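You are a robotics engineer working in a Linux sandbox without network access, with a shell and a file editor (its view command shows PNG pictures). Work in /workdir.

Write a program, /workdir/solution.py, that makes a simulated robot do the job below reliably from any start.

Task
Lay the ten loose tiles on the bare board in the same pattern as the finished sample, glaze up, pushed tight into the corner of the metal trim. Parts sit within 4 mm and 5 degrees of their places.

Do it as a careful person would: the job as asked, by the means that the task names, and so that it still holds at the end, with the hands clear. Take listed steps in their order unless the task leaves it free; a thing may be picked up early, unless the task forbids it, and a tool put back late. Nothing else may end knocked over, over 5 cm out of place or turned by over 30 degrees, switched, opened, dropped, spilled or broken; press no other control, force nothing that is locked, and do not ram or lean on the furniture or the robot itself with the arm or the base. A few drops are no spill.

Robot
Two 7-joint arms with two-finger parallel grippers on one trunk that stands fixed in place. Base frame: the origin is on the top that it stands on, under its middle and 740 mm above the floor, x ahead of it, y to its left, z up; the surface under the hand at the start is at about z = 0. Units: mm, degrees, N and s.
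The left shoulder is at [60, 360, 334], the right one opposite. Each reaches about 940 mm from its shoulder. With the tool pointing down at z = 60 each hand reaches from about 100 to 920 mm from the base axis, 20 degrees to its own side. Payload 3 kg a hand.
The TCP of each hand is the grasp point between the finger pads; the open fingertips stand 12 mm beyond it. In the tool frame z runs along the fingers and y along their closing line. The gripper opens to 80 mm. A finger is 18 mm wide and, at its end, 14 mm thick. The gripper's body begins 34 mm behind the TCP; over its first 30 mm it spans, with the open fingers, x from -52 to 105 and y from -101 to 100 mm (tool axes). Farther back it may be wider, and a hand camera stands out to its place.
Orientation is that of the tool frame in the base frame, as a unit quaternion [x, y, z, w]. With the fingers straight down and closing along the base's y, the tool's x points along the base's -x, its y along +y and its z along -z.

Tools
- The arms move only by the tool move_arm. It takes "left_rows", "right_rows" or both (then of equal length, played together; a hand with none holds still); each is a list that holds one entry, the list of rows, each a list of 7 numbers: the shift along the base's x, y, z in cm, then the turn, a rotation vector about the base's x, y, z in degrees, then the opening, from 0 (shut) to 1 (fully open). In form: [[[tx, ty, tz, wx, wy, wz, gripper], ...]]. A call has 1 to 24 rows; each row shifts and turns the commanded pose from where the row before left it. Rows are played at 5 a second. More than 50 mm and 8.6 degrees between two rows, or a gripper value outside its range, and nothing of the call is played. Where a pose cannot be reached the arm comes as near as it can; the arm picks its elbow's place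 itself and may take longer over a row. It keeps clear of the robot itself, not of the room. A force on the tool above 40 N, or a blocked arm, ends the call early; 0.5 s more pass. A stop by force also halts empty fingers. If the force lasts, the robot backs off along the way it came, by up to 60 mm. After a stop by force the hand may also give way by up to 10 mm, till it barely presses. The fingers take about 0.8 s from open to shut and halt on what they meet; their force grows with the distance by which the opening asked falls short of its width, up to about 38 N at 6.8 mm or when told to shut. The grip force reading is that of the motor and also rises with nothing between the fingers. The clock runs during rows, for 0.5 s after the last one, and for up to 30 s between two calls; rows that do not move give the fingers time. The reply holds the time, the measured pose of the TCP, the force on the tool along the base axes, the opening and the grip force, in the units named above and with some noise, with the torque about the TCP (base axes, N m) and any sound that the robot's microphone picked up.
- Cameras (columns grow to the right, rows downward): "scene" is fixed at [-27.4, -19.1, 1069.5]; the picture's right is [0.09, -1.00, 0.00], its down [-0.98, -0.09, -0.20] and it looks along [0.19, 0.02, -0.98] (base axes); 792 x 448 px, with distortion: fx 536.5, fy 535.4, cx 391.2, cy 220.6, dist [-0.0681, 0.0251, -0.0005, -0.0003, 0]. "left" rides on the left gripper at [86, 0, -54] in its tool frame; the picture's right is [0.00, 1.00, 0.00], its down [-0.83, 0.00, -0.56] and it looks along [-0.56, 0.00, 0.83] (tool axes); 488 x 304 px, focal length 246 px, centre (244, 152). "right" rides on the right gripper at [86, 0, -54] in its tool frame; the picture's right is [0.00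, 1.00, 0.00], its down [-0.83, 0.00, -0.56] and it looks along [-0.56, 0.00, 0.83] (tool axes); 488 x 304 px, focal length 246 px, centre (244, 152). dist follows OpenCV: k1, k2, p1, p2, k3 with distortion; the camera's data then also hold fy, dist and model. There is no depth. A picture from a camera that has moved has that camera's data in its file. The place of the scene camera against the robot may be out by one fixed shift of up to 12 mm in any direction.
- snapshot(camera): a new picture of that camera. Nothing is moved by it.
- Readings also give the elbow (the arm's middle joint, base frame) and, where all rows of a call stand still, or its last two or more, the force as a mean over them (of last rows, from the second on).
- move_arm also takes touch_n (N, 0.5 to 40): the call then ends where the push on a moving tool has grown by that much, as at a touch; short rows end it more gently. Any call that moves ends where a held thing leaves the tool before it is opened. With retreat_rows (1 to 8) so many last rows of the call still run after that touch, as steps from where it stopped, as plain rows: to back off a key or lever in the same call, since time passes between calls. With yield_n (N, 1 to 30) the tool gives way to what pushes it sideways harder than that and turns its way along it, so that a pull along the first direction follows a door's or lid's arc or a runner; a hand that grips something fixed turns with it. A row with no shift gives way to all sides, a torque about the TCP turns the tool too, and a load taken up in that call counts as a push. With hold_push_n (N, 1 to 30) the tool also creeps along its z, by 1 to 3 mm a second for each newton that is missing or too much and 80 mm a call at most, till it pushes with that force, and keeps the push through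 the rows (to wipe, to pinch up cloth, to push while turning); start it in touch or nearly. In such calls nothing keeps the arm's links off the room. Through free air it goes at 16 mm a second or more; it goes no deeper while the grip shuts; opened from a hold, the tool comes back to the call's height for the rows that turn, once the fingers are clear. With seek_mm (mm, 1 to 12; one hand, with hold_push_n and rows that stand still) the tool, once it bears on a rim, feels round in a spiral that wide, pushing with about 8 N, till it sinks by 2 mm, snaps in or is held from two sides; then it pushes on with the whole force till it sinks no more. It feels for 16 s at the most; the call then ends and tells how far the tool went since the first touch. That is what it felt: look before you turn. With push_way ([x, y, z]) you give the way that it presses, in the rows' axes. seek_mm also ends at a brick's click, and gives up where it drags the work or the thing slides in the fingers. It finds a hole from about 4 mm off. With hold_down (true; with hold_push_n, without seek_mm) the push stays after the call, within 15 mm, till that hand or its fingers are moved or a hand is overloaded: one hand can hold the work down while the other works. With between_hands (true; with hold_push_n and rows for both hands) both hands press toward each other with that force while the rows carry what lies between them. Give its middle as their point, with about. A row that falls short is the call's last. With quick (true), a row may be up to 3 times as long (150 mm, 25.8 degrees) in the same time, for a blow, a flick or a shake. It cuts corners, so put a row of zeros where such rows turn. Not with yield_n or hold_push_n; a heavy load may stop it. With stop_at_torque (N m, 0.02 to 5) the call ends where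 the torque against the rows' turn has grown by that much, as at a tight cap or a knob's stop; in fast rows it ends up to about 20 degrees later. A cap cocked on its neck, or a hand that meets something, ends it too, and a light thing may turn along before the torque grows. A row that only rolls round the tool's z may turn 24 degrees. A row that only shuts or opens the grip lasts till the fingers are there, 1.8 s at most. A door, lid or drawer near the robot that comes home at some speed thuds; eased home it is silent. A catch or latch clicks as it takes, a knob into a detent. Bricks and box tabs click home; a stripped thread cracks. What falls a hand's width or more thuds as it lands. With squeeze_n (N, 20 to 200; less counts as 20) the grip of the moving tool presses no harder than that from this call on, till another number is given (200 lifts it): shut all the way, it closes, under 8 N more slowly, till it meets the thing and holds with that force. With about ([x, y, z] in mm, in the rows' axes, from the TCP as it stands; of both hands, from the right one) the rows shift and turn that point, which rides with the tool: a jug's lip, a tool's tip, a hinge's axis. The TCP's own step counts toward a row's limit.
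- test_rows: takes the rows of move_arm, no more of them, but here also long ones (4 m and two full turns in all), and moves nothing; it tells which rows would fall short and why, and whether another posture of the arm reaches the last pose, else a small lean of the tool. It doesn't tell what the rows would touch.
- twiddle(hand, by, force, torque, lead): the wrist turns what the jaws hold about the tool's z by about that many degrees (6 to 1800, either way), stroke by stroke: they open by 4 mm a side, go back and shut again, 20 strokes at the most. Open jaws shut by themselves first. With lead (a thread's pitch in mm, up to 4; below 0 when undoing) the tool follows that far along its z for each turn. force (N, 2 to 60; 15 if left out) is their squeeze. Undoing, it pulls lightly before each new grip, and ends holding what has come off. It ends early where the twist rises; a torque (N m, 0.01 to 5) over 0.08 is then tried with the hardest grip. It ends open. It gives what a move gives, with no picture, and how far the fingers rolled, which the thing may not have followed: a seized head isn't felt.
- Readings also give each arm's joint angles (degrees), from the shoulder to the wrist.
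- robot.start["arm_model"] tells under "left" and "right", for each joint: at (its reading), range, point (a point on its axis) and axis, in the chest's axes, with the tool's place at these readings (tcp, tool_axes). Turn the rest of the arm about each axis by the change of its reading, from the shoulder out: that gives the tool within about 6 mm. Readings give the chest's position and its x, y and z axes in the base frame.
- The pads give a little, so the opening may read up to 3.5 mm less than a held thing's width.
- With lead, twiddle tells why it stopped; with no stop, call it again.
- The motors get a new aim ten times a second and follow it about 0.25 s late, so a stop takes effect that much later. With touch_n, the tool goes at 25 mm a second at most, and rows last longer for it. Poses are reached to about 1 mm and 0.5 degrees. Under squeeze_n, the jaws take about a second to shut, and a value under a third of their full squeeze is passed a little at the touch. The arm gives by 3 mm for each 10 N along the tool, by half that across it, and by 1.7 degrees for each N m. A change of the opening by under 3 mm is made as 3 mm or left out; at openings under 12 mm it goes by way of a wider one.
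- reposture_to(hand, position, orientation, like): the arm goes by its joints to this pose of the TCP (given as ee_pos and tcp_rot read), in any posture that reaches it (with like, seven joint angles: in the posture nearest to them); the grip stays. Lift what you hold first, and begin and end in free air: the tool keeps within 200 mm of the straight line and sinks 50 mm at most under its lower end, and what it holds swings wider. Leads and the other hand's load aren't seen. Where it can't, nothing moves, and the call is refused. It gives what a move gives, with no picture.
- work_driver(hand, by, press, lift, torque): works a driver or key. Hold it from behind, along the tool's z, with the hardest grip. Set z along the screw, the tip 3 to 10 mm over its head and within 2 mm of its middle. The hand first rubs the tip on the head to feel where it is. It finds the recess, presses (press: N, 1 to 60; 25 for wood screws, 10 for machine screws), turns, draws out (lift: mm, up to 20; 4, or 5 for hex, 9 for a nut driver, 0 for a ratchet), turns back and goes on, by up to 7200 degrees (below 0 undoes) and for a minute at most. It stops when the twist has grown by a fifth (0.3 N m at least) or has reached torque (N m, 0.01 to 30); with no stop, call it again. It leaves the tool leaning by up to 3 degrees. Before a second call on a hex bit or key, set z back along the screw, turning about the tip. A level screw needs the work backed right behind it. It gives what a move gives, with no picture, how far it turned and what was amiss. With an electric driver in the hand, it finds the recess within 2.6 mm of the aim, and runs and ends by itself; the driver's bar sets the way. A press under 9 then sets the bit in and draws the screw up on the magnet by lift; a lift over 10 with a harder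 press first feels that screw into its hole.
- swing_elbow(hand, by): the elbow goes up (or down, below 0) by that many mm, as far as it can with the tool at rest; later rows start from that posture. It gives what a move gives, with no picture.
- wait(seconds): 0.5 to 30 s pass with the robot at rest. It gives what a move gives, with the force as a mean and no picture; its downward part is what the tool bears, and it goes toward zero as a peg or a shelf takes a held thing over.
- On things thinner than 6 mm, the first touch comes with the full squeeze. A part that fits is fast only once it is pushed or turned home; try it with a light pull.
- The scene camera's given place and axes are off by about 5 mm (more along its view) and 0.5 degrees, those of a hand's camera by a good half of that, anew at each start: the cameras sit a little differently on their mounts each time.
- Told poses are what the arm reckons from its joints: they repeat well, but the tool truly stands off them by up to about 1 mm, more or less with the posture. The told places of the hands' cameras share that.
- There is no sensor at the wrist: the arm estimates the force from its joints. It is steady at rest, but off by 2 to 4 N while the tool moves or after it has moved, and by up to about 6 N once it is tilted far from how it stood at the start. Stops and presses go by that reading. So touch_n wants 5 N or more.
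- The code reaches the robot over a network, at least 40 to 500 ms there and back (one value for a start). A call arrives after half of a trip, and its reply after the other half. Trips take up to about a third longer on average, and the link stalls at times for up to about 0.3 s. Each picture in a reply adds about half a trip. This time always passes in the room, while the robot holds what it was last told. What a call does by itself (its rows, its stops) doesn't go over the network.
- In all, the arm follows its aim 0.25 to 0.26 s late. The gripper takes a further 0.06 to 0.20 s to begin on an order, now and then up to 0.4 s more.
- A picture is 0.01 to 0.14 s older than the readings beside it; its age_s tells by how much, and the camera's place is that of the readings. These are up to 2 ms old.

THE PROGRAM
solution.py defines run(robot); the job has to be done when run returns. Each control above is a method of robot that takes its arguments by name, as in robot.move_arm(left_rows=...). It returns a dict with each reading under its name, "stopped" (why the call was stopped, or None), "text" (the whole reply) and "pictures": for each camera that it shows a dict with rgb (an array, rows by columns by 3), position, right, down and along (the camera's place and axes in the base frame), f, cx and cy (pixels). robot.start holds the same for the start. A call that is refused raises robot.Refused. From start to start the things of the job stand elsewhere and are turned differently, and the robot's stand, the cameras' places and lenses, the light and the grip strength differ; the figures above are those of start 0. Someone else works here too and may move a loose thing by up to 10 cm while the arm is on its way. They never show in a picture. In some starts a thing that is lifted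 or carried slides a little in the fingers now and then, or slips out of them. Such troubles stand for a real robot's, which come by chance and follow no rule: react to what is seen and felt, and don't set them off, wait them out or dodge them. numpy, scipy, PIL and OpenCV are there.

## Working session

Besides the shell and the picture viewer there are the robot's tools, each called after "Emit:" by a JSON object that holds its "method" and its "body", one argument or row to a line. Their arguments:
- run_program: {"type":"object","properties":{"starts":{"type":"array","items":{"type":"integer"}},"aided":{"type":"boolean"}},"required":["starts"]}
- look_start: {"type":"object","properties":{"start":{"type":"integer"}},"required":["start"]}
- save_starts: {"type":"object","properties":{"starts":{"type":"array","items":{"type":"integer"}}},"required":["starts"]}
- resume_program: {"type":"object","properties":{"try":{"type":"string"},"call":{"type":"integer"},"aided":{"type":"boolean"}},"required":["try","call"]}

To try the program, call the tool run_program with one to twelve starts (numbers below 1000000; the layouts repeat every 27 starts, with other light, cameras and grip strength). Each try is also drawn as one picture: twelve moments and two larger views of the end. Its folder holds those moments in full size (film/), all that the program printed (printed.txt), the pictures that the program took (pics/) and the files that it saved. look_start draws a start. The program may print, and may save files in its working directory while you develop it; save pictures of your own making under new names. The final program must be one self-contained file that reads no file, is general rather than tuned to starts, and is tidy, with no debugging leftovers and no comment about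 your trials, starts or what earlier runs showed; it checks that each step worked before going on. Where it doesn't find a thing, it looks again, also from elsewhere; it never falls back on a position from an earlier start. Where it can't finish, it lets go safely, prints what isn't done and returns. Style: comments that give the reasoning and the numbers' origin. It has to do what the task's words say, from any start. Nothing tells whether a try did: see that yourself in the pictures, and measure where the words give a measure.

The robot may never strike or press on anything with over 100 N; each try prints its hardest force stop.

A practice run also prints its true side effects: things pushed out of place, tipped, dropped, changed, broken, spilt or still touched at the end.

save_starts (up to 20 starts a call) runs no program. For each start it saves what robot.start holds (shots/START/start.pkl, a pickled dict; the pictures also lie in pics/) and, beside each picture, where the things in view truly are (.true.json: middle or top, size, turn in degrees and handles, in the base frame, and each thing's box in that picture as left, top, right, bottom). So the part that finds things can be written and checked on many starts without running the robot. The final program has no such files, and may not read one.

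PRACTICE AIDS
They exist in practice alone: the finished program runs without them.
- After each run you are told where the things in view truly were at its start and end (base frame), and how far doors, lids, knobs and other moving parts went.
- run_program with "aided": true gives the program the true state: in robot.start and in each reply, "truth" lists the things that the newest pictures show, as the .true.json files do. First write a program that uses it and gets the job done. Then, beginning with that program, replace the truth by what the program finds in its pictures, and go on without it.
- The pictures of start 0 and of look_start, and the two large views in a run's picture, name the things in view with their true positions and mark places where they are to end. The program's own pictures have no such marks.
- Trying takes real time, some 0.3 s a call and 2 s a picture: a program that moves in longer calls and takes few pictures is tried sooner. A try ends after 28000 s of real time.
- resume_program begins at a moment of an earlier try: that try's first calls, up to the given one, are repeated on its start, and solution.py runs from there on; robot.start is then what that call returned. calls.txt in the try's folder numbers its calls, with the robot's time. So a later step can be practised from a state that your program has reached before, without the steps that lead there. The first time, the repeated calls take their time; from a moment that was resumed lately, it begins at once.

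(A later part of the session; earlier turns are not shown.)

View /workdir/tmp/o.png

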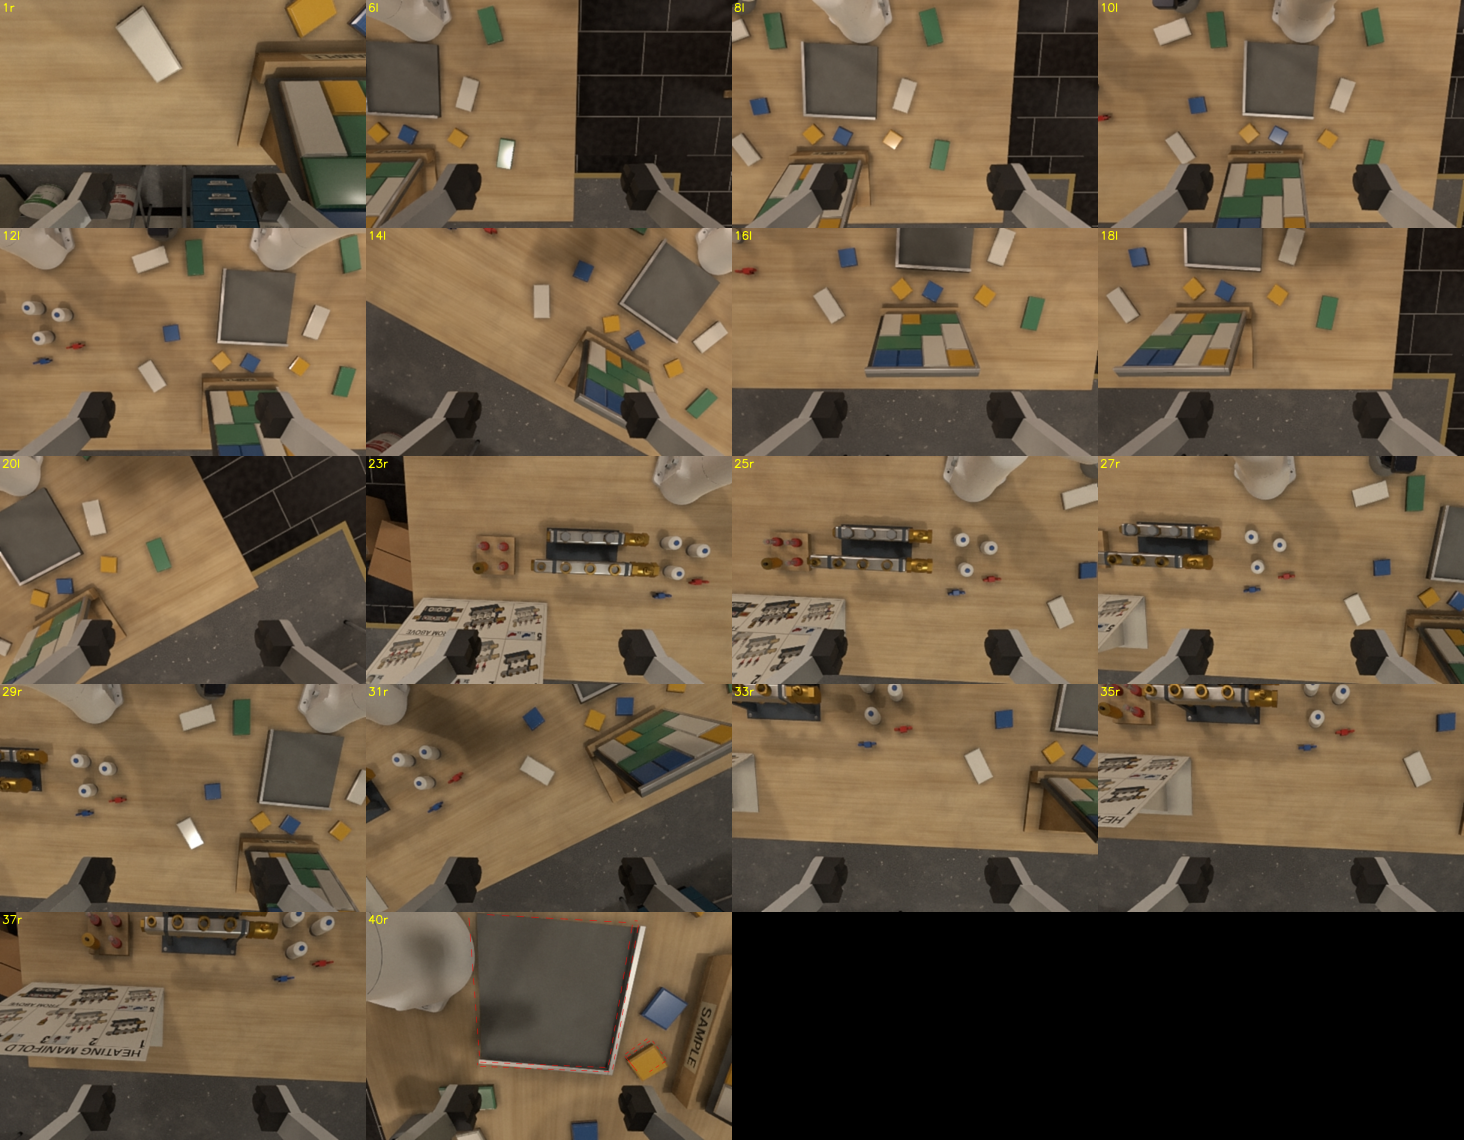

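```bash
cd /workdir && wc -l src/*.py dev/*.py && cat src/00_head.py src/10_things.py src/20_arm.py
```

```text
    99 src/00_head.py
   204 src/10_things.py
   188 src/20_arm.py
   243 src/30_plan.py
   216 src/40_see.py
   216 src/45_find.py
   118 src/50_move.py
   103 src/55_ways.py
   144 src/58_look.py
   512 src/60_job.py
    67 dev/base.py
    31 dev/cam.py
    45 dev/collect.py
    69 dev/data.py
     4 dev/ed.py
    12 dev/mont.py
    76 dev/trace.py
  2347 total
"""Lay ten loose tiles on the bare board in the pattern of the finished sample.

The hand cameras survey the table and find the board, the sample and the tiles. The pattern is
read off the sample, counted from the corner of its trim. Working outward from the corner of the
board's trim, each tile is set down a finger's thickness short of its place, pushed home from its
two open sides, and measured before the next one is fetched.

Units are mm, degrees and N. A pose is a 4 x 4 matrix in the base frame.
"""
import contextlib
import copy
import heapq
import itertools

import cv2
import numpy as np
from scipy import ndimage
from scipy.spatial.transform import Rotation

HANDS = ("left", "right")


class Trouble(Exception):
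    """A step did not work out; the robot looks again and tries anew."""

    blame = 0.3                  # added to that way's cost: enough to try an equally good one


class Blocked(Trouble):
    """A move did not work out, so that way is to be shunned."""

    blame = 2.5


# ---------------------------------------------------------------------------------------------
# Poses
# ---------------------------------------------------------------------------------------------

def shift(x=0.0, y=0.0, z=0.0):
    pose = np.eye(4)
    pose[:3, 3] = x, y, z
    return pose


def turn(axis, degrees):
    i, j = {"x": (1, 2), "y": (2, 0), "z": (0, 1)}[axis]
    c, s = np.cos(np.radians(degrees)), np.sin(np.radians(degrees))
    pose = np.eye(4)
    pose[[i, i, j, j], [i, j, i, j]] = c, -s, s, c
    return pose


def flat_pose(x, y, yaw, z=0.0):
    return shift(x, y, z) @ turn("z", yaw)


def nudge(step):
    """The pose of a shift (first three numbers) and a rotation vector (last three)."""
    pose = shift(*step[:3])
    pose[:3, :3] = Rotation.from_rotvec(step[3:], degrees=True).as_matrix()
    return pose


def inverse(pose):
    return np.linalg.inv(pose)


def apply(pose, points):
    return np.asarray(points, float) @ pose[:3, :3].T + pose[:3, 3]


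def yaw_of(pose):
    return np.degrees(np.arctan2(pose[1, 0], pose[0, 0]))


def tilt_of(pose):
    return np.degrees(np.arccos(np.clip(pose[..., 2, 2], -1, 1)))


def wrap(degrees, period=360):
    return (degrees + period / 2) % period - period / 2


def length(vectors):
    return np.linalg.norm(vectors, axis=-1)


def step_between(a, b):
    """Shift and rotation vector, in base axes, that lead from pose a to pose b."""
    spin = Rotation.from_matrix(b[:3, :3] @ a[:3, :3].T).as_rotvec(degrees=True)
    return b[:3, 3] - a[:3, 3], spin


def apart(a, b):
    """Level distance between two poses."""
    return length(a[:2, 3] - b[:2, 3])


FINGERS_DOWN = turn("y", 180)


# ---------------------------------------------------------------------------------------------
# The things of the job. Their sizes are measured on the parts; their places are always seen.
# ---------------------------------------------------------------------------------------------

CELLS, PITCH, JOINT = 4, 52.0, 1.0   # the pattern has 4 x 4 cells; a tile is a joint short of them
TILE_CELLS = {"yellow": 1, "blue": 1, "green": 2, "white": 2}
TILE_HEIGHT, TILE_RIM = 12.0, 9.5    # the rim is where the glaze's bevel meets the side
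GLAZE_LINE = 5.0                     # below this a tile's side is bare clay
BOARD_TOP, TRIM_TOP, TRIM_WIDTH = 12.7, 24.0, 8.0
BOARD_INSIDE = 218.0                 # from the trim's inner face to the open edge opposite
BOARD_MIDDLE = shift(*[(BOARD_INSIDE - TRIM_WIDTH) / 2] * 2)
# The sample is a tiled board like ours that leans on an easel. This is the middle of its glazed
# face in the easel's frame, which lies under the easel's middle with x pointing to its back.
FACE_ON_EASEL = shift(-29.4, 0, 156.4) @ turn("z", 180) @ turn("y", 60)

LOW_MARGIN = 2.5                     # kept beside tiles and trim: the errors of seeing and moving
TALLEST = 340.0                      # what is allowed for where things are unknown: the easel and a third
TALL_MARGIN = 7.0                    # kept round the easel and other people's things


def box(pose, low, high, sideways=0.0, upward=0.0):
    """A box as (pose of its middle, half sizes), grown by margins."""
    low, high = np.array(low, float), np.array(high, float)
    return pose @ shift(*(low + high) / 2), (high - low) / 2 + (sideways, sideways, upward)


def box_gaps(balls, boxes):
    """Gap between each ball (..., 4) and the nearest of the boxes."""
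    gaps = np.full(balls.shape[:-1], np.inf)
    for pose, half in boxes:
        beyond = np.abs((balls[..., :3] - pose[:3, 3]) @ pose[:3, :3]) - half
        gaps = np.minimum(gaps, length(np.maximum(beyond, 0)) + np.minimum(beyond.max(-1), 0))
    return gaps - balls[..., 3]


def as_balls(points, radius=0.0):
    return np.concatenate([points, np.full((*np.shape(points)[:-1], 1), radius)], -1)


def pieces(path, z, size):
    """A level path cut into pieces of about a given size: (pieces, two ends, xyz)."""
    cut = []
    for a, b in zip(path, path[1:]):
        points = np.linspace((*a, z), (*b, z), int(length(np.subtract(a, b)) / size) + 2)
        cut += zip(points, points[1:])
    return np.array(cut)


class Tile:
    """A tile one or two cells long. Its frame is under its middle, x along its length."""

    def __init__(self, colour, pose):
        self.colour, self.cells, self.pose = colour, TILE_CELLS[colour], pose
        self.half = (np.array([self.cells, 1]) * PITCH - JOINT) / 2
        self.symmetry = 90 * self.cells     # turned by this, it looks the same
        self.outline = self.half * [(1, 1), (-1, 1), (-1, -1), (1, -1), (1, 1)]

    def __str__(self):
        return f"{self.colour} {'square' if self.cells == 1 else 'oblong'} tile"

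    def at(self, pose):
        return Tile(self.colour, pose)

    def boxes(self, margin=LOW_MARGIN):
        return [box(self.pose, (*-self.half, 0), (*self.half, TILE_HEIGHT), margin)]

    def solids(self):
        return [box(self.pose, (*-self.half, 0), (*self.half, TILE_RIM))]

    def edges(self):
        return np.vstack([pieces(self.outline, z, 14) for z in (TILE_RIM, 0)])

    def corners(self):
        return apply(self.pose, np.c_[self.outline[:4], np.zeros(4)])

    def balls(self):
        """Balls that fill the tile."""
        r = TILE_HEIGHT / 2 - 0.5
        xs, ys = (np.linspace(r - half, half - r, n)
                  for half, n in zip(self.half, (2 * self.cells + 1, 3)))
        return as_balls(apply(self.pose, [(x, y, TILE_HEIGHT / 2) for x in xs for y in ys]), r)


class CloseUp(Tile):
    """A tile right under the hand, where its bevel and its glaze line show as edges of their own."""

    def __init__(self, tile):
        super().__init__(tile.colour, tile.pose)
        self.top = self.half - (TILE_HEIGHT - TILE_RIM)

    def solids(self):
        return super().solids() + [box(self.pose, (*-self.top, 0), (*self.top, TILE_HEIGHT))]

    def edges(self):
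        return np.vstack([super().edges(), pieces(self.outline, GLAZE_LINE, 14),
                          pieces(np.sign(self.outline) * self.top, TILE_HEIGHT, 14)])


class Board:
    """Its frame is under the inner corner of its trim, x and y along the two strips."""

    def __init__(self, pose):
        self.pose = pose

    def boxes(self, margin=LOW_MARGIN):
        low = -TRIM_WIDTH, -TRIM_WIDTH, 0
        return [box(self.pose, low, high, margin) for high in (
            (BOARD_INSIDE, BOARD_INSIDE, BOARD_TOP), (0, BOARD_INSIDE, TRIM_TOP),
            (BOARD_INSIDE, 0, TRIM_TOP))]

    def solids(self):
        return self.boxes(0)

    def edges(self):
        a, b = -TRIM_WIDTH, BOARD_INSIDE
        return np.vstack([pieces([(b, 0), (b, b), (0, b)], BOARD_TOP, 20),
                          pieces([(a, b), (a, a), (b, a), (b, 0), (0, 0), (0, b), (a, b)], TRIM_TOP, 20),
                          pieces([(a, a), (b, a), (b, b), (a, b), (a, a)], 0, 20)])


class Work:
    """The board and its tiles as one thing."""

    def __init__(self, board, tiles):
        self.pose = board.pose
        self.parts = [Board(np.eye(4))] + [tile.at(inverse(board.pose) @ tile.pose) for tile in tiles]

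    def __str__(self):
        return "board"

    def solids(self):
        return [(self.pose @ pose, half) for part in self.parts for pose, half in part.solids()]

    def edges(self):
        return np.vstack([apply(part.pose, part.edges()) for part in self.parts])


class Easel:
    def __init__(self, pose):
        self.pose = pose

    def boxes(self, margin=TALL_MARGIN):
        """Foot plate, front ledge, prop and the sample itself."""
        return [box(self.pose, (-100, -120, 0), (100, 120, 13), margin, margin),
                box(self.pose, (-100, -120, 0), (-66, 120, 46), margin, margin),
                box(self.pose, (0, -113, 0), (75, 113, 200), margin, margin),
                box(self.pose @ FACE_ON_EASEL, (-114, -114, -TRIM_TOP), (114, 114, 0), margin, margin)]

    def solids(self):
        return self.boxes(0)


class Scene:
    """What is believed to be where."""

    def __init__(self):
        self.board = self.easel = None
        self.loose, self.laid = [], []
        self.table = None                   # outline of the table top
        self.clutter = None                 # boxes round other people's things

    def low_things(self):
        return self.loose + self.laid + ([self.board] if self.board else [])

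    def tall_boxes(self):
        """Before the survey all the table is kept clear of, after it the ends far from the job."""
        if self.clutter is None:
            return [box(np.eye(4), (-400, -1500, 0), (1100, 1500, TALLEST))]
        ys = [thing.pose[1, 3] for thing in self.low_things()]
        ends = (-1500, min(ys + [-100]) - 330), (max(ys + [100]) + 330, 1500)
        return self.clutter + self.easel.boxes() + [
            box(np.eye(4), (-400, low, 0), (1100, high, TALLEST)) for low, high in ends]

    def low_boxes(self, without=None):
        return [each for thing in self.low_things() if thing is not without for each in thing.boxes()]

    def solids(self, without=()):
        """What can hide something from a camera."""
        things = [thing for thing in self.low_things() + [self.easel] if thing not in without]
        return [each for thing in things for each in thing.solids()]

    def strays(self):
        """The loose tiles that lie on the board, wholly or in part."""
        footprint = box(self.board.pose, (-TRIM_WIDTH, -TRIM_WIDTH, 0), (BOARD_INSIDE, BOARD_INSIDE, 99))
        return [tile for tile in self.loose if box_gaps(tile.balls(), [footprint]).min() < -4]

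    def move_board(self, pose):
        """The board takes along what lies on it."""
        change = pose @ inverse(self.board.pose)
        for thing in self.laid + self.strays() + [self.board]:
            thing.pose = change @ thing.pose

    def supposing(self, board, laid, loose):
        """A scene to plan in, with the board at a pose and tiles laid at places on it."""
        scene = copy.copy(self)
        scene.board, scene.loose = Board(board), loose
        scene.laid = [place.at(board @ place.pose) for place in laid]
        return scene

    def inside_table(self, point):
        """How far inside the table's edge a point is."""
        return cv2.pointPolygonTest(self.table, (float(point[0]), float(point[1])), True)


# ---------------------------------------------------------------------------------------------
# The arms: kinematics and outline
# ---------------------------------------------------------------------------------------------

# Link lengths are the distances between the joint points of robot.start["arm_model"].
UPPER_ARM, FOREARM, ELBOW_OFFSET, WRIST_OFFSET, WRIST_TO_TCP = 316.0, 384.0, 82.5, 88.0, 207.0
# Each joint's frame in the frame before it (modified Denavit-Hartenberg convention).
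JOINT_FRAMES = [turn("x", twist) @ shift(a, 0, d) for twist, a, d in (
    (0, 0, 0), (-90, 0, 0), (90, 0, UPPER_ARM), (90, ELBOW_OFFSET, 0),
    (-90, -ELBOW_OFFSET, FOREARM), (90, 0, 0), (90, WRIST_OFFSET, 0))]
FINGER_TIP, FINGER_WIDTH, FINGER_THICKNESS, FULL_OPENING = 12.0, 18.0, 14.0, 80.0

# The robot's outline as balls (x, y, z, radius), sized from side views of it.
LINK_BALLS = [np.array(balls, float) for balls in (
    [(0, -75, 0, 56), (0, -30, 0, 60), (0, -25, -65, 60), (0, -5, -120, 58), (0, 0, -170, 57)],
    [(0, 0, 30, 60), (0, 0, 75, 56), (0, -65, 25, 60), (0, -120, 5, 58), (0, -170, 0, 57)],
    [(0, 0, -100, 58), (30, 20, -55, 58), (82, 25, 0, 55), (82, 60, 0, 52)],
    [(0, 0, 25, 55), (0, 0, 60, 52), (-45, 45, 25, 58), (-82, 100, 0, 57)],
    [(0, 0, -225, 56), (0, 35, -185, 48), (0, 72, -140, 33), (0, 84, -100, 31), (0, 88, -58, 36),
     (0, 35, 0, 50), (0, 80, 0, 50)],
    [(0, 0, 0, 50), (45, 0, 0, 48), (88, 38, 0, 46), (88, -10, 0, 46)],
    [(0, 0, 50, 46), (0, 0, 80, 45)])]
HAND_BALLS = np.array(
    [(0, y, z, 25) for y in (-79, -53, -27, 0, 27, 53, 79) for z in (-57, -92)]
    + [(91, 0, -70, 21), (62, 0, -84, 12), (38, 0, -94, 14), (-27, 0, -62, 25),
       (0, 62, -135, 30), (0, -62, -135, 30)], float)
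PEDESTAL_BALLS = np.array(       # from the foot of an arm's first axis
    [(0, 0, 15, 74), (-2, 0, 65, 66), (0, 0, 115, 58), (-60, 0, 65, 66), (-55, 38, 15, 56),
     (-55, -38, 15, 56), (-105, 42, 15, 54), (-105, -42, 15, 54)], float)
POST_BALLS = np.array(           # the post between the arms: foot, cross bar and leaning pole
    [(0, 0, 18, 52), (0, 0, 55, 44)]
    + [(x, y, 93, 20) for x in (-100, -65, -30, 5, 35, 63) for y in (-11, 11)]
    + [(-0.26 * rise, 0, 115 + rise, 25) for rise in range(0, 780, 30)], float)


def finger_balls(opening):
    """Small balls along the edges of the two fingertips, larger ones up the fingers."""
    r = 3.0
    inner, outer = opening / 2 + r, opening / 2 + FINGER_THICKNESS - r
    across = FINGER_WIDTH / 2 - r
    one = [(x, y, z, r) for x in (-across, across) for y in (inner, outer)
           for z in (FINGER_TIP - r, 0)]
    one += [(0, opening / 2 + 10, -12, 10), (0, opening / 2 + 17, -26, 11)]
    return np.vstack([one, np.multiply(one, (1, -1, 1, 1))])


def carry_balls(poses, balls):
    """Balls given in a frame, at each of n poses of that frame: (n, balls, 4)."""
    centres = (poses[:, :3, :3] @ balls[:, :3].T).transpose(0, 2, 1) + poses[:, None, :3, 3]
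    return np.concatenate([centres, np.broadcast_to(balls[:, 3:], (*centres.shape[:2], 1))], -1)


def ball_gaps(a, b):
    """Least gap between the balls a (n, i, 4) and b (n or 1, j, 4), for each n."""
    p, q = a[..., :3], b[..., :3]
    squares = (p * p).sum(-1)[:, :, None] + (q * q).sum(-1)[:, None] - 2 * p @ q.transpose(0, 2, 1)
    return (np.sqrt(np.maximum(squares, 0)) - a[:, :, None, 3] - b[:, None, :, 3]).min((1, 2))


class Arm:
    """One arm. A posture is its seven angles about the z axes of JOINT_FRAMES."""

    def __init__(self, name, start):
        model = start["arm_model"][name]
        self.name = name
        self.side = 1 if name == "left" else -1
        self.shoulder = np.add(start["chest position"], model["point"][0])
        # The left arm and its readings mirror the right one.
        self.signs = np.array([-self.side, 1, -self.side, -1, -self.side, -1, -self.side])
        self.zeros = np.array([0, 0, 0, 0, 0, 180, 0])
        self.limits = np.sort(self.posture_of(np.transpose(model["range"])), axis=0)
        self.tool_frame = shift(z=WRIST_TO_TCP) @ turn("z", 180)
        mirrors = itertools.cycle([(1, -self.side, 1, 1), (1, 1, -self.side, 1)])
        self.link_balls = [balls * mirror for balls, mirror in zip(LINK_BALLS, mirrors)]
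        # Pointing outward with the hand half a metre up, the arm is out of the other one's way.
        self.parked = np.array([90 * self.side, 12, 0, -75, 0, 87, 0], float)
        self.opening = FULL_OPENING
        self.letdowns = []                  # (tool pose, blame) where a step has failed
        self.refusals = []                  # pairs of postures that the controller wouldn't link
        self.chance = np.random.default_rng(0)
        self.read(start)
        self.aim = self.pose                # the commanded pose, which rows count from
        picture = start["pictures"][name]
        camera = shift(*picture["position"])
        axes = np.transpose([picture["right"], picture["down"], picture["along"]])
        camera[:3, :3] = Rotation.from_matrix(axes).as_matrix()
        self.mount = inverse(self.pose) @ camera    # the camera in the tool frame; refined later
        self.wood = WOOD                    # the table's colour in this camera; refined later

    def posture_of(self, readings):
        return self.zeros + self.signs * np.asarray(readings, float)

    def readings_of(self, posture):
        return ((posture - self.zeros) * self.signs).tolist()

    def read(self, reply):
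        self.posture = self.posture_of(reply[self.name + "_joint angles"])
        self.pose = shift(*reply[self.name + "_ee_pos"])
        self.pose[:3, :3] = Rotation.from_quat(reply[self.name + "_tcp_rot"]).as_matrix()
        self.width = reply[self.name + "_gripper_width"]

    def is_parked(self):
        return np.abs(self.posture - self.parked).max() < 10

    def idleness(self):
        """A small penalty for changing arms."""
        return 0.8 * self.is_parked()

    def frames(self, postures):
        """Poses of the seven links and of the tool, each (n, 4, 4)."""
        angles = np.radians(np.atleast_2d(postures))
        pose = shift(*self.shoulder)[None]
        frames = []
        for joint_frame, angle in zip(JOINT_FRAMES, angles.T):
            spin = np.tile(np.eye(4), (len(angle), 1, 1))
            spin[:, 0, 0] = spin[:, 1, 1] = np.cos(angle)
            spin[:, 1, 0], spin[:, 0, 1] = np.sin(angle), -np.sin(angle)
            pose = pose @ joint_frame @ spin
            frames.append(pose)
        return frames + [pose @ self.tool_frame]

    def tool_at(self, posture):
        return self.frames(posture)[-1][0]

    def balls(self, frames):
        """The outline of each link and of the hand."""
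        return [carry_balls(*pair) for pair in zip(frames, self.link_balls + [HAND_BALLS])]

    def outline(self, posture):
        return np.concatenate(self.balls(self.frames(posture)), axis=1)

    def postures_for(self, tool):
        """All postures that put the tool at a pose, one for every 4 degrees of the spare joint.

        The wrist lies on a circle round the tool's axis. Its distance from the shoulder fixes
        the elbow's angle; the other joints then follow in closed form, with two ways each for
        the wrist's bend and for the shoulder.
        """
        flange = tool @ inverse(self.tool_frame)
        outward = flange[:3, :3].T @ ((flange[:3, 3] - self.shoulder) * (1, 1, 0))
        q7 = np.radians(np.arange(-180, 180, 4.0)) - np.arctan2(outward[1], outward[0])
        q7, bend, flip = (a.ravel() for a in np.meshgrid(q7, (1, -1), (1, -1)))

        def mix(angle, a, b):
            return np.cos(angle)[:, None] * a + np.sin(angle)[:, None] * b

        def dot(a, b):
            return (a * b).sum(-1)

        x6, y6 = mix(-q7, flange[:3, 0], flange[:3, 1]), -flange[:3, 2]
        back = self.shoulder - (flange[:3, 3] - WRIST_OFFSET * x6)
        upper, lower = np.hypot(UPPER_ARM, ELBOW_OFFSET), np.hypot(FOREARM, ELBOW_OFFSET)
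        with np.errstate(invalid="ignore"):     # out of reach gives NaN, which is sorted out below
            q4 = (np.arctan2(UPPER_ARM, ELBOW_OFFSET) + np.arctan2(FOREARM, ELBOW_OFFSET) - 2 * np.pi
                  + np.arccos((upper ** 2 + lower ** 2 - dot(back, back)) / (2 * upper * lower)))
            back_x = ELBOW_OFFSET * (1 - np.cos(q4)) - UPPER_ARM * np.sin(q4)
            back_y = ELBOW_OFFSET * np.sin(q4) - UPPER_ARM * np.cos(q4) - FOREARM
            u, v = dot(back, x6), dot(back, y6)
            q6 = np.arctan2(u, v) + bend * np.arccos(back_y / np.hypot(u, v))
            z5, x5 = mix(q6, y6, x6), mix(-q6, x6, y6)
            x4 = (back - back_y[:, None] * z5) / back_x[:, None]
            q5 = np.arctan2(dot(np.cross(x4, x5), z5), dot(x4, x5))
            x3, z3 = mix(-q4, x4, z5), mix(q4, z5, x4)
            q1 = np.arctan2(flip * z3[:, 1], flip * z3[:, 0])
            q2 = flip * np.arccos(np.clip(z3[:, 2], -1, 1))
            q3 = np.arctan2(flip * np.cross(z3, x3)[:, 2], -flip * x3[:, 2])
            middle = self.limits.mean(0)
            postures = middle + wrap(np.degrees([q1, q2, q3, q4, q5, q6, q7]).T - middle)
            return postures[self.joint_room(postures).min(-1) > 2]

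    def joint_room(self, postures):
        return np.minimum(postures - self.limits[0], self.limits[1] - postures)

    def awkwardness(self, postures):
        """0 to 1 for an easy posture; more near a joint's end or a singularity, or twisted."""
        frames = self.frames(postures)
        axes = np.stack([frame[:, :3, 2] for frame in frames[:7]], 1)
        levers = np.stack([frames[7][:, :3, 3] - frame[:, :3, 3] for frame in frames[:7]], 1)
        jacobian = np.concatenate([np.cross(axes, levers) / UPPER_ARM, axes], -1)
        agility = np.linalg.svd(jacobian, compute_uv=False)[:, -1]
        cramped = np.clip(1 - self.joint_room(postures) / (20, 15, 20, 10, 20, 15, 25), 0, 1)
        twist = np.abs(frames[3][:, 2, 2]) + np.abs(postures[:, [2, 4]]).sum(-1) / 180
        low_elbow = np.clip((450 - frames[3][:, 2, 3]) / 100, 0, None)
        leaning_back = np.clip((-35 - postures[:, 1]) / 8, 0, None)
        stiff = np.clip(1 - agility / 0.22, 0, 1)
        return 4 * (cramped ** 2).sum(-1) + 8 * stiff ** 2 + twist + low_elbow + leaning_back
```

```bash
cd /workdir && cat src/30_plan.py src/50_move.py
```

```text
# ---------------------------------------------------------------------------------------------
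# Finding clear postures and ways
# ---------------------------------------------------------------------------------------------

# The controller keeps the hand about 105 mm from either arm's first axis and about 20 mm from
# other links (test_rows tells so). Planning with a little more keeps it from cutting a move short.
COLUMN_RADIUS, LINK_MARGIN, POST_MARGIN = 109.0, 26.0, 12.0
TRAVEL_MARGIN = 8.0              # on top of the working margins, for moves through free air
HOVER = 45.0                     # fingertips or a carried tile: 20 mm over the laid tiles


def fixed_balls(arms):
    return np.vstack([POST_BALLS] + [PEDESTAL_BALLS + (*arm.shoulder[:2], 0, 0) for arm in arms])


class Space:
    """Where one arm may be while the other stands in a given posture."""

    def __init__(self, arm, other, other_posture, scene, without=None):
        self.arm, self.scene = arm, scene
        self.other = other.outline(other_posture)
        self.shoulders = arm.shoulder, other.shoulder
        self.fixed = fixed_balls([arm, other])[None]
        self.tall, self.low = scene.tall_boxes(), scene.low_boxes(without)
        self.known = {}

    def robot_gaps(self, balls):
        gaps = [ball_gaps(balls, self.fixed) - POST_MARGIN,
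                ball_gaps(balls, self.other) - LINK_MARGIN]
        for shoulder in self.shoulders:
            away = balls[..., :3] - shoulder
            away[..., 2] = np.maximum(away[..., 2], 0)
            gaps.append((length(away) - balls[..., 3]).min(-1) - COLUMN_RADIUS)
        return np.min(gaps, 0)

    def room_gaps(self, balls):
        """Spare room to the table top and to all that stands on it."""
        low = (balls[..., :3] - balls[..., 3:]).min((0, 1)) - 2 * TRAVEL_MARGIN
        high = (balls[..., :3] + balls[..., 3:]).max((0, 1)) + 2 * TRAVEL_MARGIN
        near = []
        for pose, half in self.tall + (self.low if low[2] < HOVER else []):
            extent = np.abs(pose[:3, :3]) @ half
            if (pose[:3, 3] + extent > low).all() and (pose[:3, 3] - extent < high).all():
                near.append((pose, half))
        return np.minimum(box_gaps(balls, near), balls[..., 2] - balls[..., 3]).min(-1)

    def hand_gaps(self, tools, opening, load=None):
        """Spare room (to the robot, to the room) of hand, fingers and load at each tool pose."""
        hand = carry_balls(tools, np.vstack([HAND_BALLS, finger_balls(opening)]))
        robot = self.robot_gaps(hand)
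        hand[:, :len(HAND_BALLS), 3] += 4   # the body's corners stand out between its balls
        if load is not None:
            carried = carry_balls(tools, load.balls())
            robot = np.minimum(robot, ball_gaps(carried, self.fixed) - LOW_MARGIN)
            hand = np.concatenate([hand, carried], 1)
        return np.array([robot, self.room_gaps(hand)])

    def link_gaps(self, frames):
        """Spare room (to the robot, to the room) of the arm's links in each posture."""
        links = self.arm.balls(frames)
        upper, elbow, wrist = (np.concatenate(part, 1)
                               for part in (links[:2], links[2:4], links[4:7]))
        robot = np.min([self.robot_gaps(wrist),
                        ball_gaps(elbow, self.fixed) - LINK_MARGIN,
                        ball_gaps(np.concatenate([upper, elbow], 1), self.other) - LINK_MARGIN,
                        ball_gaps(np.concatenate([wrist, links[7]], 1), upper) - LINK_MARGIN,
                        ball_gaps(links[7], links[4][:, :5]) - POST_MARGIN], 0)
        room = self.room_gaps(np.concatenate([elbow, wrist], 1)) - TALL_MARGIN
        return np.array([robot, room])

    def postures_for(self, tool):
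        """The postures for a tool pose with their costs, infinite where a link isn't clear."""
        key = tool.round(2).tobytes()
            postures = self.arm.postures_for(tool)
            costs = np.empty(0)
            if len(postures):
                gaps = self.link_gaps(self.arm.frames(postures)).min(0)
                costs = self.arm.awkwardness(postures) + np.clip(1 - gaps / 15, 0, 1)
                costs[gaps < 0] = np.inf
            self.known[key] = postures, costs

    def stance(self, tools, opening, load=None):
        """The postures from which straight rows lead through these tool poses, or None.

        In rows the controller moves the joints as little as it can, so each posture is followed
        to its nearest one at the next pose. The first pose has to be fit for travelling to.
        """
        gaps = self.hand_gaps(np.array(tools), opening, load)
        if gaps.min() < 0 or gaps[1, 0] < TRAVEL_MARGIN / 2:
            return None
        entries, costs = self.postures_for(tools[0])
        entries, costs = entries[np.isfinite(costs)], costs[np.isfinite(costs)]
        reached = entries
        for before, tool in zip(tools, tools[1:]):
            if not np.isfinite(costs).any():
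                return None
            postures, next_costs = self.postures_for(tool)
            if not len(postures):
                return None
            moves = length(reached[:, None] - postures[None])
            nearest = moves.argmin(1)
            costs = np.maximum(costs, next_costs[nearest])
            costs[moves.min(1) > 15 + 0.5 * length(tool[:3, 3] - before[:3, 3])] = np.inf
            reached = postures[nearest]
        if not np.isfinite(costs).any():
            return None
        costs = costs + np.clip(1 - gaps[0].min() / 12, 0, 1)
        costs += sum(blame for tool, blame in self.arm.letdowns if apart(tool, tools[0]) < 12
                     and length(np.concatenate(step_between(tools[0], tool))) < 12)
        good = costs < costs.min() + 1
        return Stance(self.arm, tools, opening, entries[good], costs[good])

    def sweep(self, start, end):
        """Postures from start to end by the joints, so close that no part moves much over 10 mm."""
        levers = np.array([700, 700, 500, 500, 250, 250, 110])
        count = int(length(np.radians(end - start) * levers) / 10) + 2
        return np.linspace(start, end, count)

    def is_clear(self, frames, opening, load, margin=TRAVEL_MARGIN):
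        """Whether a sweep keeps its margins. An end that is short of one is left, not neared."""
        for measure in (lambda: self.hand_gaps(frames[-1], opening, load), lambda: self.link_gaps(frames)):
            gaps = measure()
            if (gaps.min(1) < np.minimum((0, TRAVEL_MARGIN), gaps[:, [0, -1]].min(1) - 0.5)
                    + (margin - TRAVEL_MARGIN)).any():
                return False
        return True

    def hops(self, start, end, opening, load, halvings=3):
        """The postures by which reposture_to gets from start to end in the clear, or None.

        It allows 200 mm off the straight line and 50 mm under its lower end, and refuses to tilt a
        load by more than about 9 degrees. A load is also kept low and over the table, so that it
        lands flat if it slips. A hop that breaks one of these rules is halved.
        """
        frames = self.arm.frames(self.sweep(start, end))
        points, middle = frames[-1][:, :3, 3], (start + end) / 2
        detour = points - np.linspace(points[0], points[-1], len(points))
        fine = length(detour).max() < 170 and points[:, 2].min() > points[[0, -1], 2].min() - 35
        if load is not None:
            carried = frames[-1] @ load.pose
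            if min(map(self.scene.inside_table, carried[::3, :2, 3])) < 0:
                return None
            fine &= tilt_of(carried).max() < 6 and -6 < detour[:, 2].min() and detour[:, 2].max() < 20
        if fine:
            return [end] if self.is_clear(frames, opening, load) else None
        if not halvings:
            return None
        if load is not None:
            halfway = carried[len(carried) // 2]
            level = flat_pose(*halfway[:2, 3], yaw_of(halfway), carried[[0, -1], 2, 3].mean())
            postures = self.arm.postures_for(level @ inverse(load.pose))
            near = postures[length(postures - middle) < 0.4 * length(end - start)]
            if not len(near):
                return None
            middle = near[length(near - middle).argmin()]
        first = self.hops(start, middle, opening, load, halvings - 1)
        second = first and self.hops(middle, end, opening, load, halvings - 1)
        return second and first + second

    def waypoints(self, start, goal, opening, load, low):
        """Clear postures scattered between two tool poses, and above them."""
        grip, chance = inverse(load.pose) if load is not None else FINGERS_DOWN, self.arm.chance
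        rises = (0, 15) if low else (0, 60, 160, 300)
        tools = [shift(z=rise) @ end for end in (start, goal) for rise in rises]
        for _ in range(70):
            x, y, z = start[:3, 3] + chance.uniform() * (goal - start)[:3, 3] + chance.normal(0, 130, 3)
            z = HOVER if low else chance.uniform(100, max(380, z))
            tools.append(flat_pose(x, y, chance.uniform(-180, 180), z) @ grip)
        gaps = self.hand_gaps(np.array(tools), opening, load)
        found = []
        for tool in itertools.compress(tools, (gaps[0] > 0) & (gaps[1] > TRAVEL_MARGIN)):
            postures, costs = self.postures_for(tool)
            order = np.argsort(costs + chance.uniform(0, 1, len(costs)))[:2]
            found += [postures[i] for i in order if costs[i] < 5]
        return found

    def route(self, stance, opening, load=None):
        """Postures that lead from the present one into a stance, or None."""
        def hops(a, b):
            refused = any(length(a - c) + length(b - d) < 20 for c, d in self.arm.refusals)
            return None if refused else self.hops(a, b, opening, load)

        start = self.arm.posture
        order = np.argsort(stance.costs + length(stance.postures - start) / 300)[:12:2]
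        goals, costs = stance.postures[order], stance.costs[order]
        way = hops(start, goals[0])
        for _ in range(3):
            if way:
                break
            between = self.waypoints(self.arm.pose, stance.tools[0], opening, load, load is not None)
            way = self.search(np.array([*goals, start, *between]), 300 * costs, hops)
        return way

    @staticmethod
    def search(nodes, goal_costs, hops):
        """A* over the nodes (goals first, then the start); a link is only tested when it is due."""
        goals = len(goal_costs)
        efforts = length(nodes[:, None] - nodes[None]) + 30
        to_go = (efforts[:, :goals] + goal_costs).min(1)
        to_go[:goals] = goal_costs
        queue, ways, tests = [(0.0, 0.0, goals, goals)], {}, 0
        while queue and tests < 400:
            _, spent, node, parent = heapq.heappop(queue)
            if node in ways:
                continue
            tests += 1
            link = hops(nodes[parent], nodes[node]) if ways else []
            if link is None:
                continue
            ways[node] = ways.get(parent, []) + link
            if node < goals:
                return ways[node]
            for following in np.argsort(efforts[node])[:25].tolist() + list(range(goals)):
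                if following not in ways:
                    total = spent + efforts[node, following]
                    heapq.heappush(queue, (total + 1.5 * to_go[following], total, following, node))
        return None


class Stance:
    """Tool poses that one arm can run through in rows, and the postures to begin from."""

    def __init__(self, arm, tools, opening, postures, costs):
        self.arm, self.tools, self.opening = arm, tools, opening
        self.postures, self.costs = postures, costs
        self.cost = costs.min()


def cheapest(options, make, bound=np.inf):
    """The best of (penalty, *arguments) options; make gives a thing with a cost, or None."""
    best = None
    for penalty, *arguments in sorted(options, key=lambda option: option[0]):
        if penalty >= bound - 0.1:
            break
        made = make(*arguments)
        if made is not None and made.cost + penalty < bound:
            made.cost += penalty
            best, bound = made, made.cost
    return best


# ---------------------------------------------------------------------------------------------
# Moving
# ---------------------------------------------------------------------------------------------

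GENTLY = 10.0                    # N that end a descent; the force reading is off by up to 4


class Body:
    """The robot's two arms. One works at a time while the other is parked."""

    def __init__(self, robot, scene):
        self.robot, self.scene = robot, scene
        self.arms = [Arm(name, robot.start) for name in HANDS]
        self.stance = None                  # the one entered last

    def other(self, arm):
        return self.arms[arm is self.arms[0]]

    def spaces(self, without=None, scene=None):
        """Each arm's space once the other arm is parked."""
        return [Space(arm, self.other(arm), self.other(arm).parked, scene or self.scene, without)
                for arm in self.arms]

    def snap(self, arm, picture=None):
        picture = picture or self.robot.snapshot(camera=arm.name)["pictures"][arm.name]
        other = self.other(arm)
        own = [link[0] for link in arm.balls(arm.frames(arm.posture))[:4]]
        return View(picture, arm, np.vstack([fixed_balls(self.arms), other.outline(other.posture)[0], *own]))

    def call(self, arm, target, tool, **arguments):
        """Runs a motion and raises Trouble unless the hand got to the target."""
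        reply = tool(**arguments)
        for each in self.arms:
            each.read(reply)
        arm.aim = target
        miss, twist = step_between(arm.pose, target)
        if reply["stopped"] or "out of reach" in reply["text"] or length(miss) > 5 or length(twist) > 3:
            arm.aim = arm.pose              # the controller, too, goes on from where it got
            if "left the tool" in str(reply["stopped"]):
                raise Trouble("a tile slipped out of the fingers")
            raise Blocked(reply["stopped"] or f"the {arm.name} hand fell short")

    def glide(self, arm, path, row=25.0, **feel):
        """Straight rows through a path of tool poses; a number in the path sets the opening."""
        rows, target, opening = [], arm.aim, arm.opening
        for item in path:
            if np.isscalar(item):
                opening = float(item)
                rows.append((target, opening, [0.0] * 6))
                continue
            move, spin = step_between(target, item)
            count = int(max(length(move) / row, length(spin) / 6)) + 1   # well inside a row's limits
            for _ in range(count):
                turned = nudge([0, 0, 0, *spin / count]) @ target
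                turned[:3, 3] = target[:3, 3] + move / count
                target = turned
                rows.append((target, opening, [*(move / count / 10).tolist(), *(spin / count).tolist()]))
        for first in range(0, len(rows), 24):
            part = rows[first:first + 24]
            call = {arm.name + "_rows": [[step + [gap / FULL_OPENING] for _, gap, step in part]]}
            try:
                if feel and "fall short" in self.robot.test_rows(**call)["text"]:
                    raise Blocked(f"the {arm.name} hand would fall short")
                arm.opening = part[-1][1]
                self.call(arm, part[-1][0], self.robot.move_arm, **call, **feel)
            except self.robot.Refused as refusal:
                raise Blocked(f"a move was refused: {refusal}") from refusal

    def lower(self, arm, tool, slack=2.0):
        """Straight down to a pose. Within the slack the hand creeps, and a touch is arriving."""
        creep = [above(tool, rise) for rise in np.linspace(slack, 0, int(slack) + 1)]
        try:
            self.glide(arm, [above(tool, TILE_HEIGHT + 8), *creep], touch_n=GENTLY)
        except Blocked:
            if arm.pose[2, 3] - tool[2, 3] > slack:
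                raise

    def hop(self, arm, posture):
        """Goes to a posture by the joints. Tells whether the controller agreed to."""
        target = arm.tool_at(posture)
        try:
            if np.abs(posture - arm.posture).max() > 0.3:
                self.call(arm, target, self.robot.reposture_to, hand=arm.name,
                          position=target[:3, 3].tolist(), like=arm.readings_of(posture),
                          orientation=Rotation.from_matrix(target[:3, :3]).as_quat().tolist())
        except self.robot.Refused:
            arm.refusals.append((arm.posture, posture))
            return False
        return True

    def travel(self, stance, load=None):
        """Through free air into a stance, in postures chosen here rather than by the controller."""
        arm, other = stance.arm, self.other(stance.arm)
        space = Space(arm, other, other.posture, self.scene)
        self.stance = stance
        for _ in range(5):
            way = space.route(stance, arm.width, load)
            if way is None:
                break
            # The joints may share a turn a little otherwise than asked, so each hop is checked anew.
            if all(space.is_clear(arm.frames(space.sweep(arm.posture, posture)), arm.width, load,
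                                  TRAVEL_MARGIN / 2) and self.hop(arm, posture) for posture in way):
                return
        raise Blocked(f"no clear way for the {arm.name} arm")

    def park(self, arm):
        if not arm.is_parked():
            self.travel(Stance(arm, [arm.tool_at(arm.parked)], arm.opening,
                               arm.parked[None], np.zeros(1)))

    def enter(self, stance):
        """Parks the other arm, sets the empty hand's opening and goes to a stance's first pose."""
        self.park(self.other(stance.arm))
        self.travel(stance)
        if abs(stance.arm.width - stance.opening) > 2:
            self.glide(stance.arm, [stance.opening])
```

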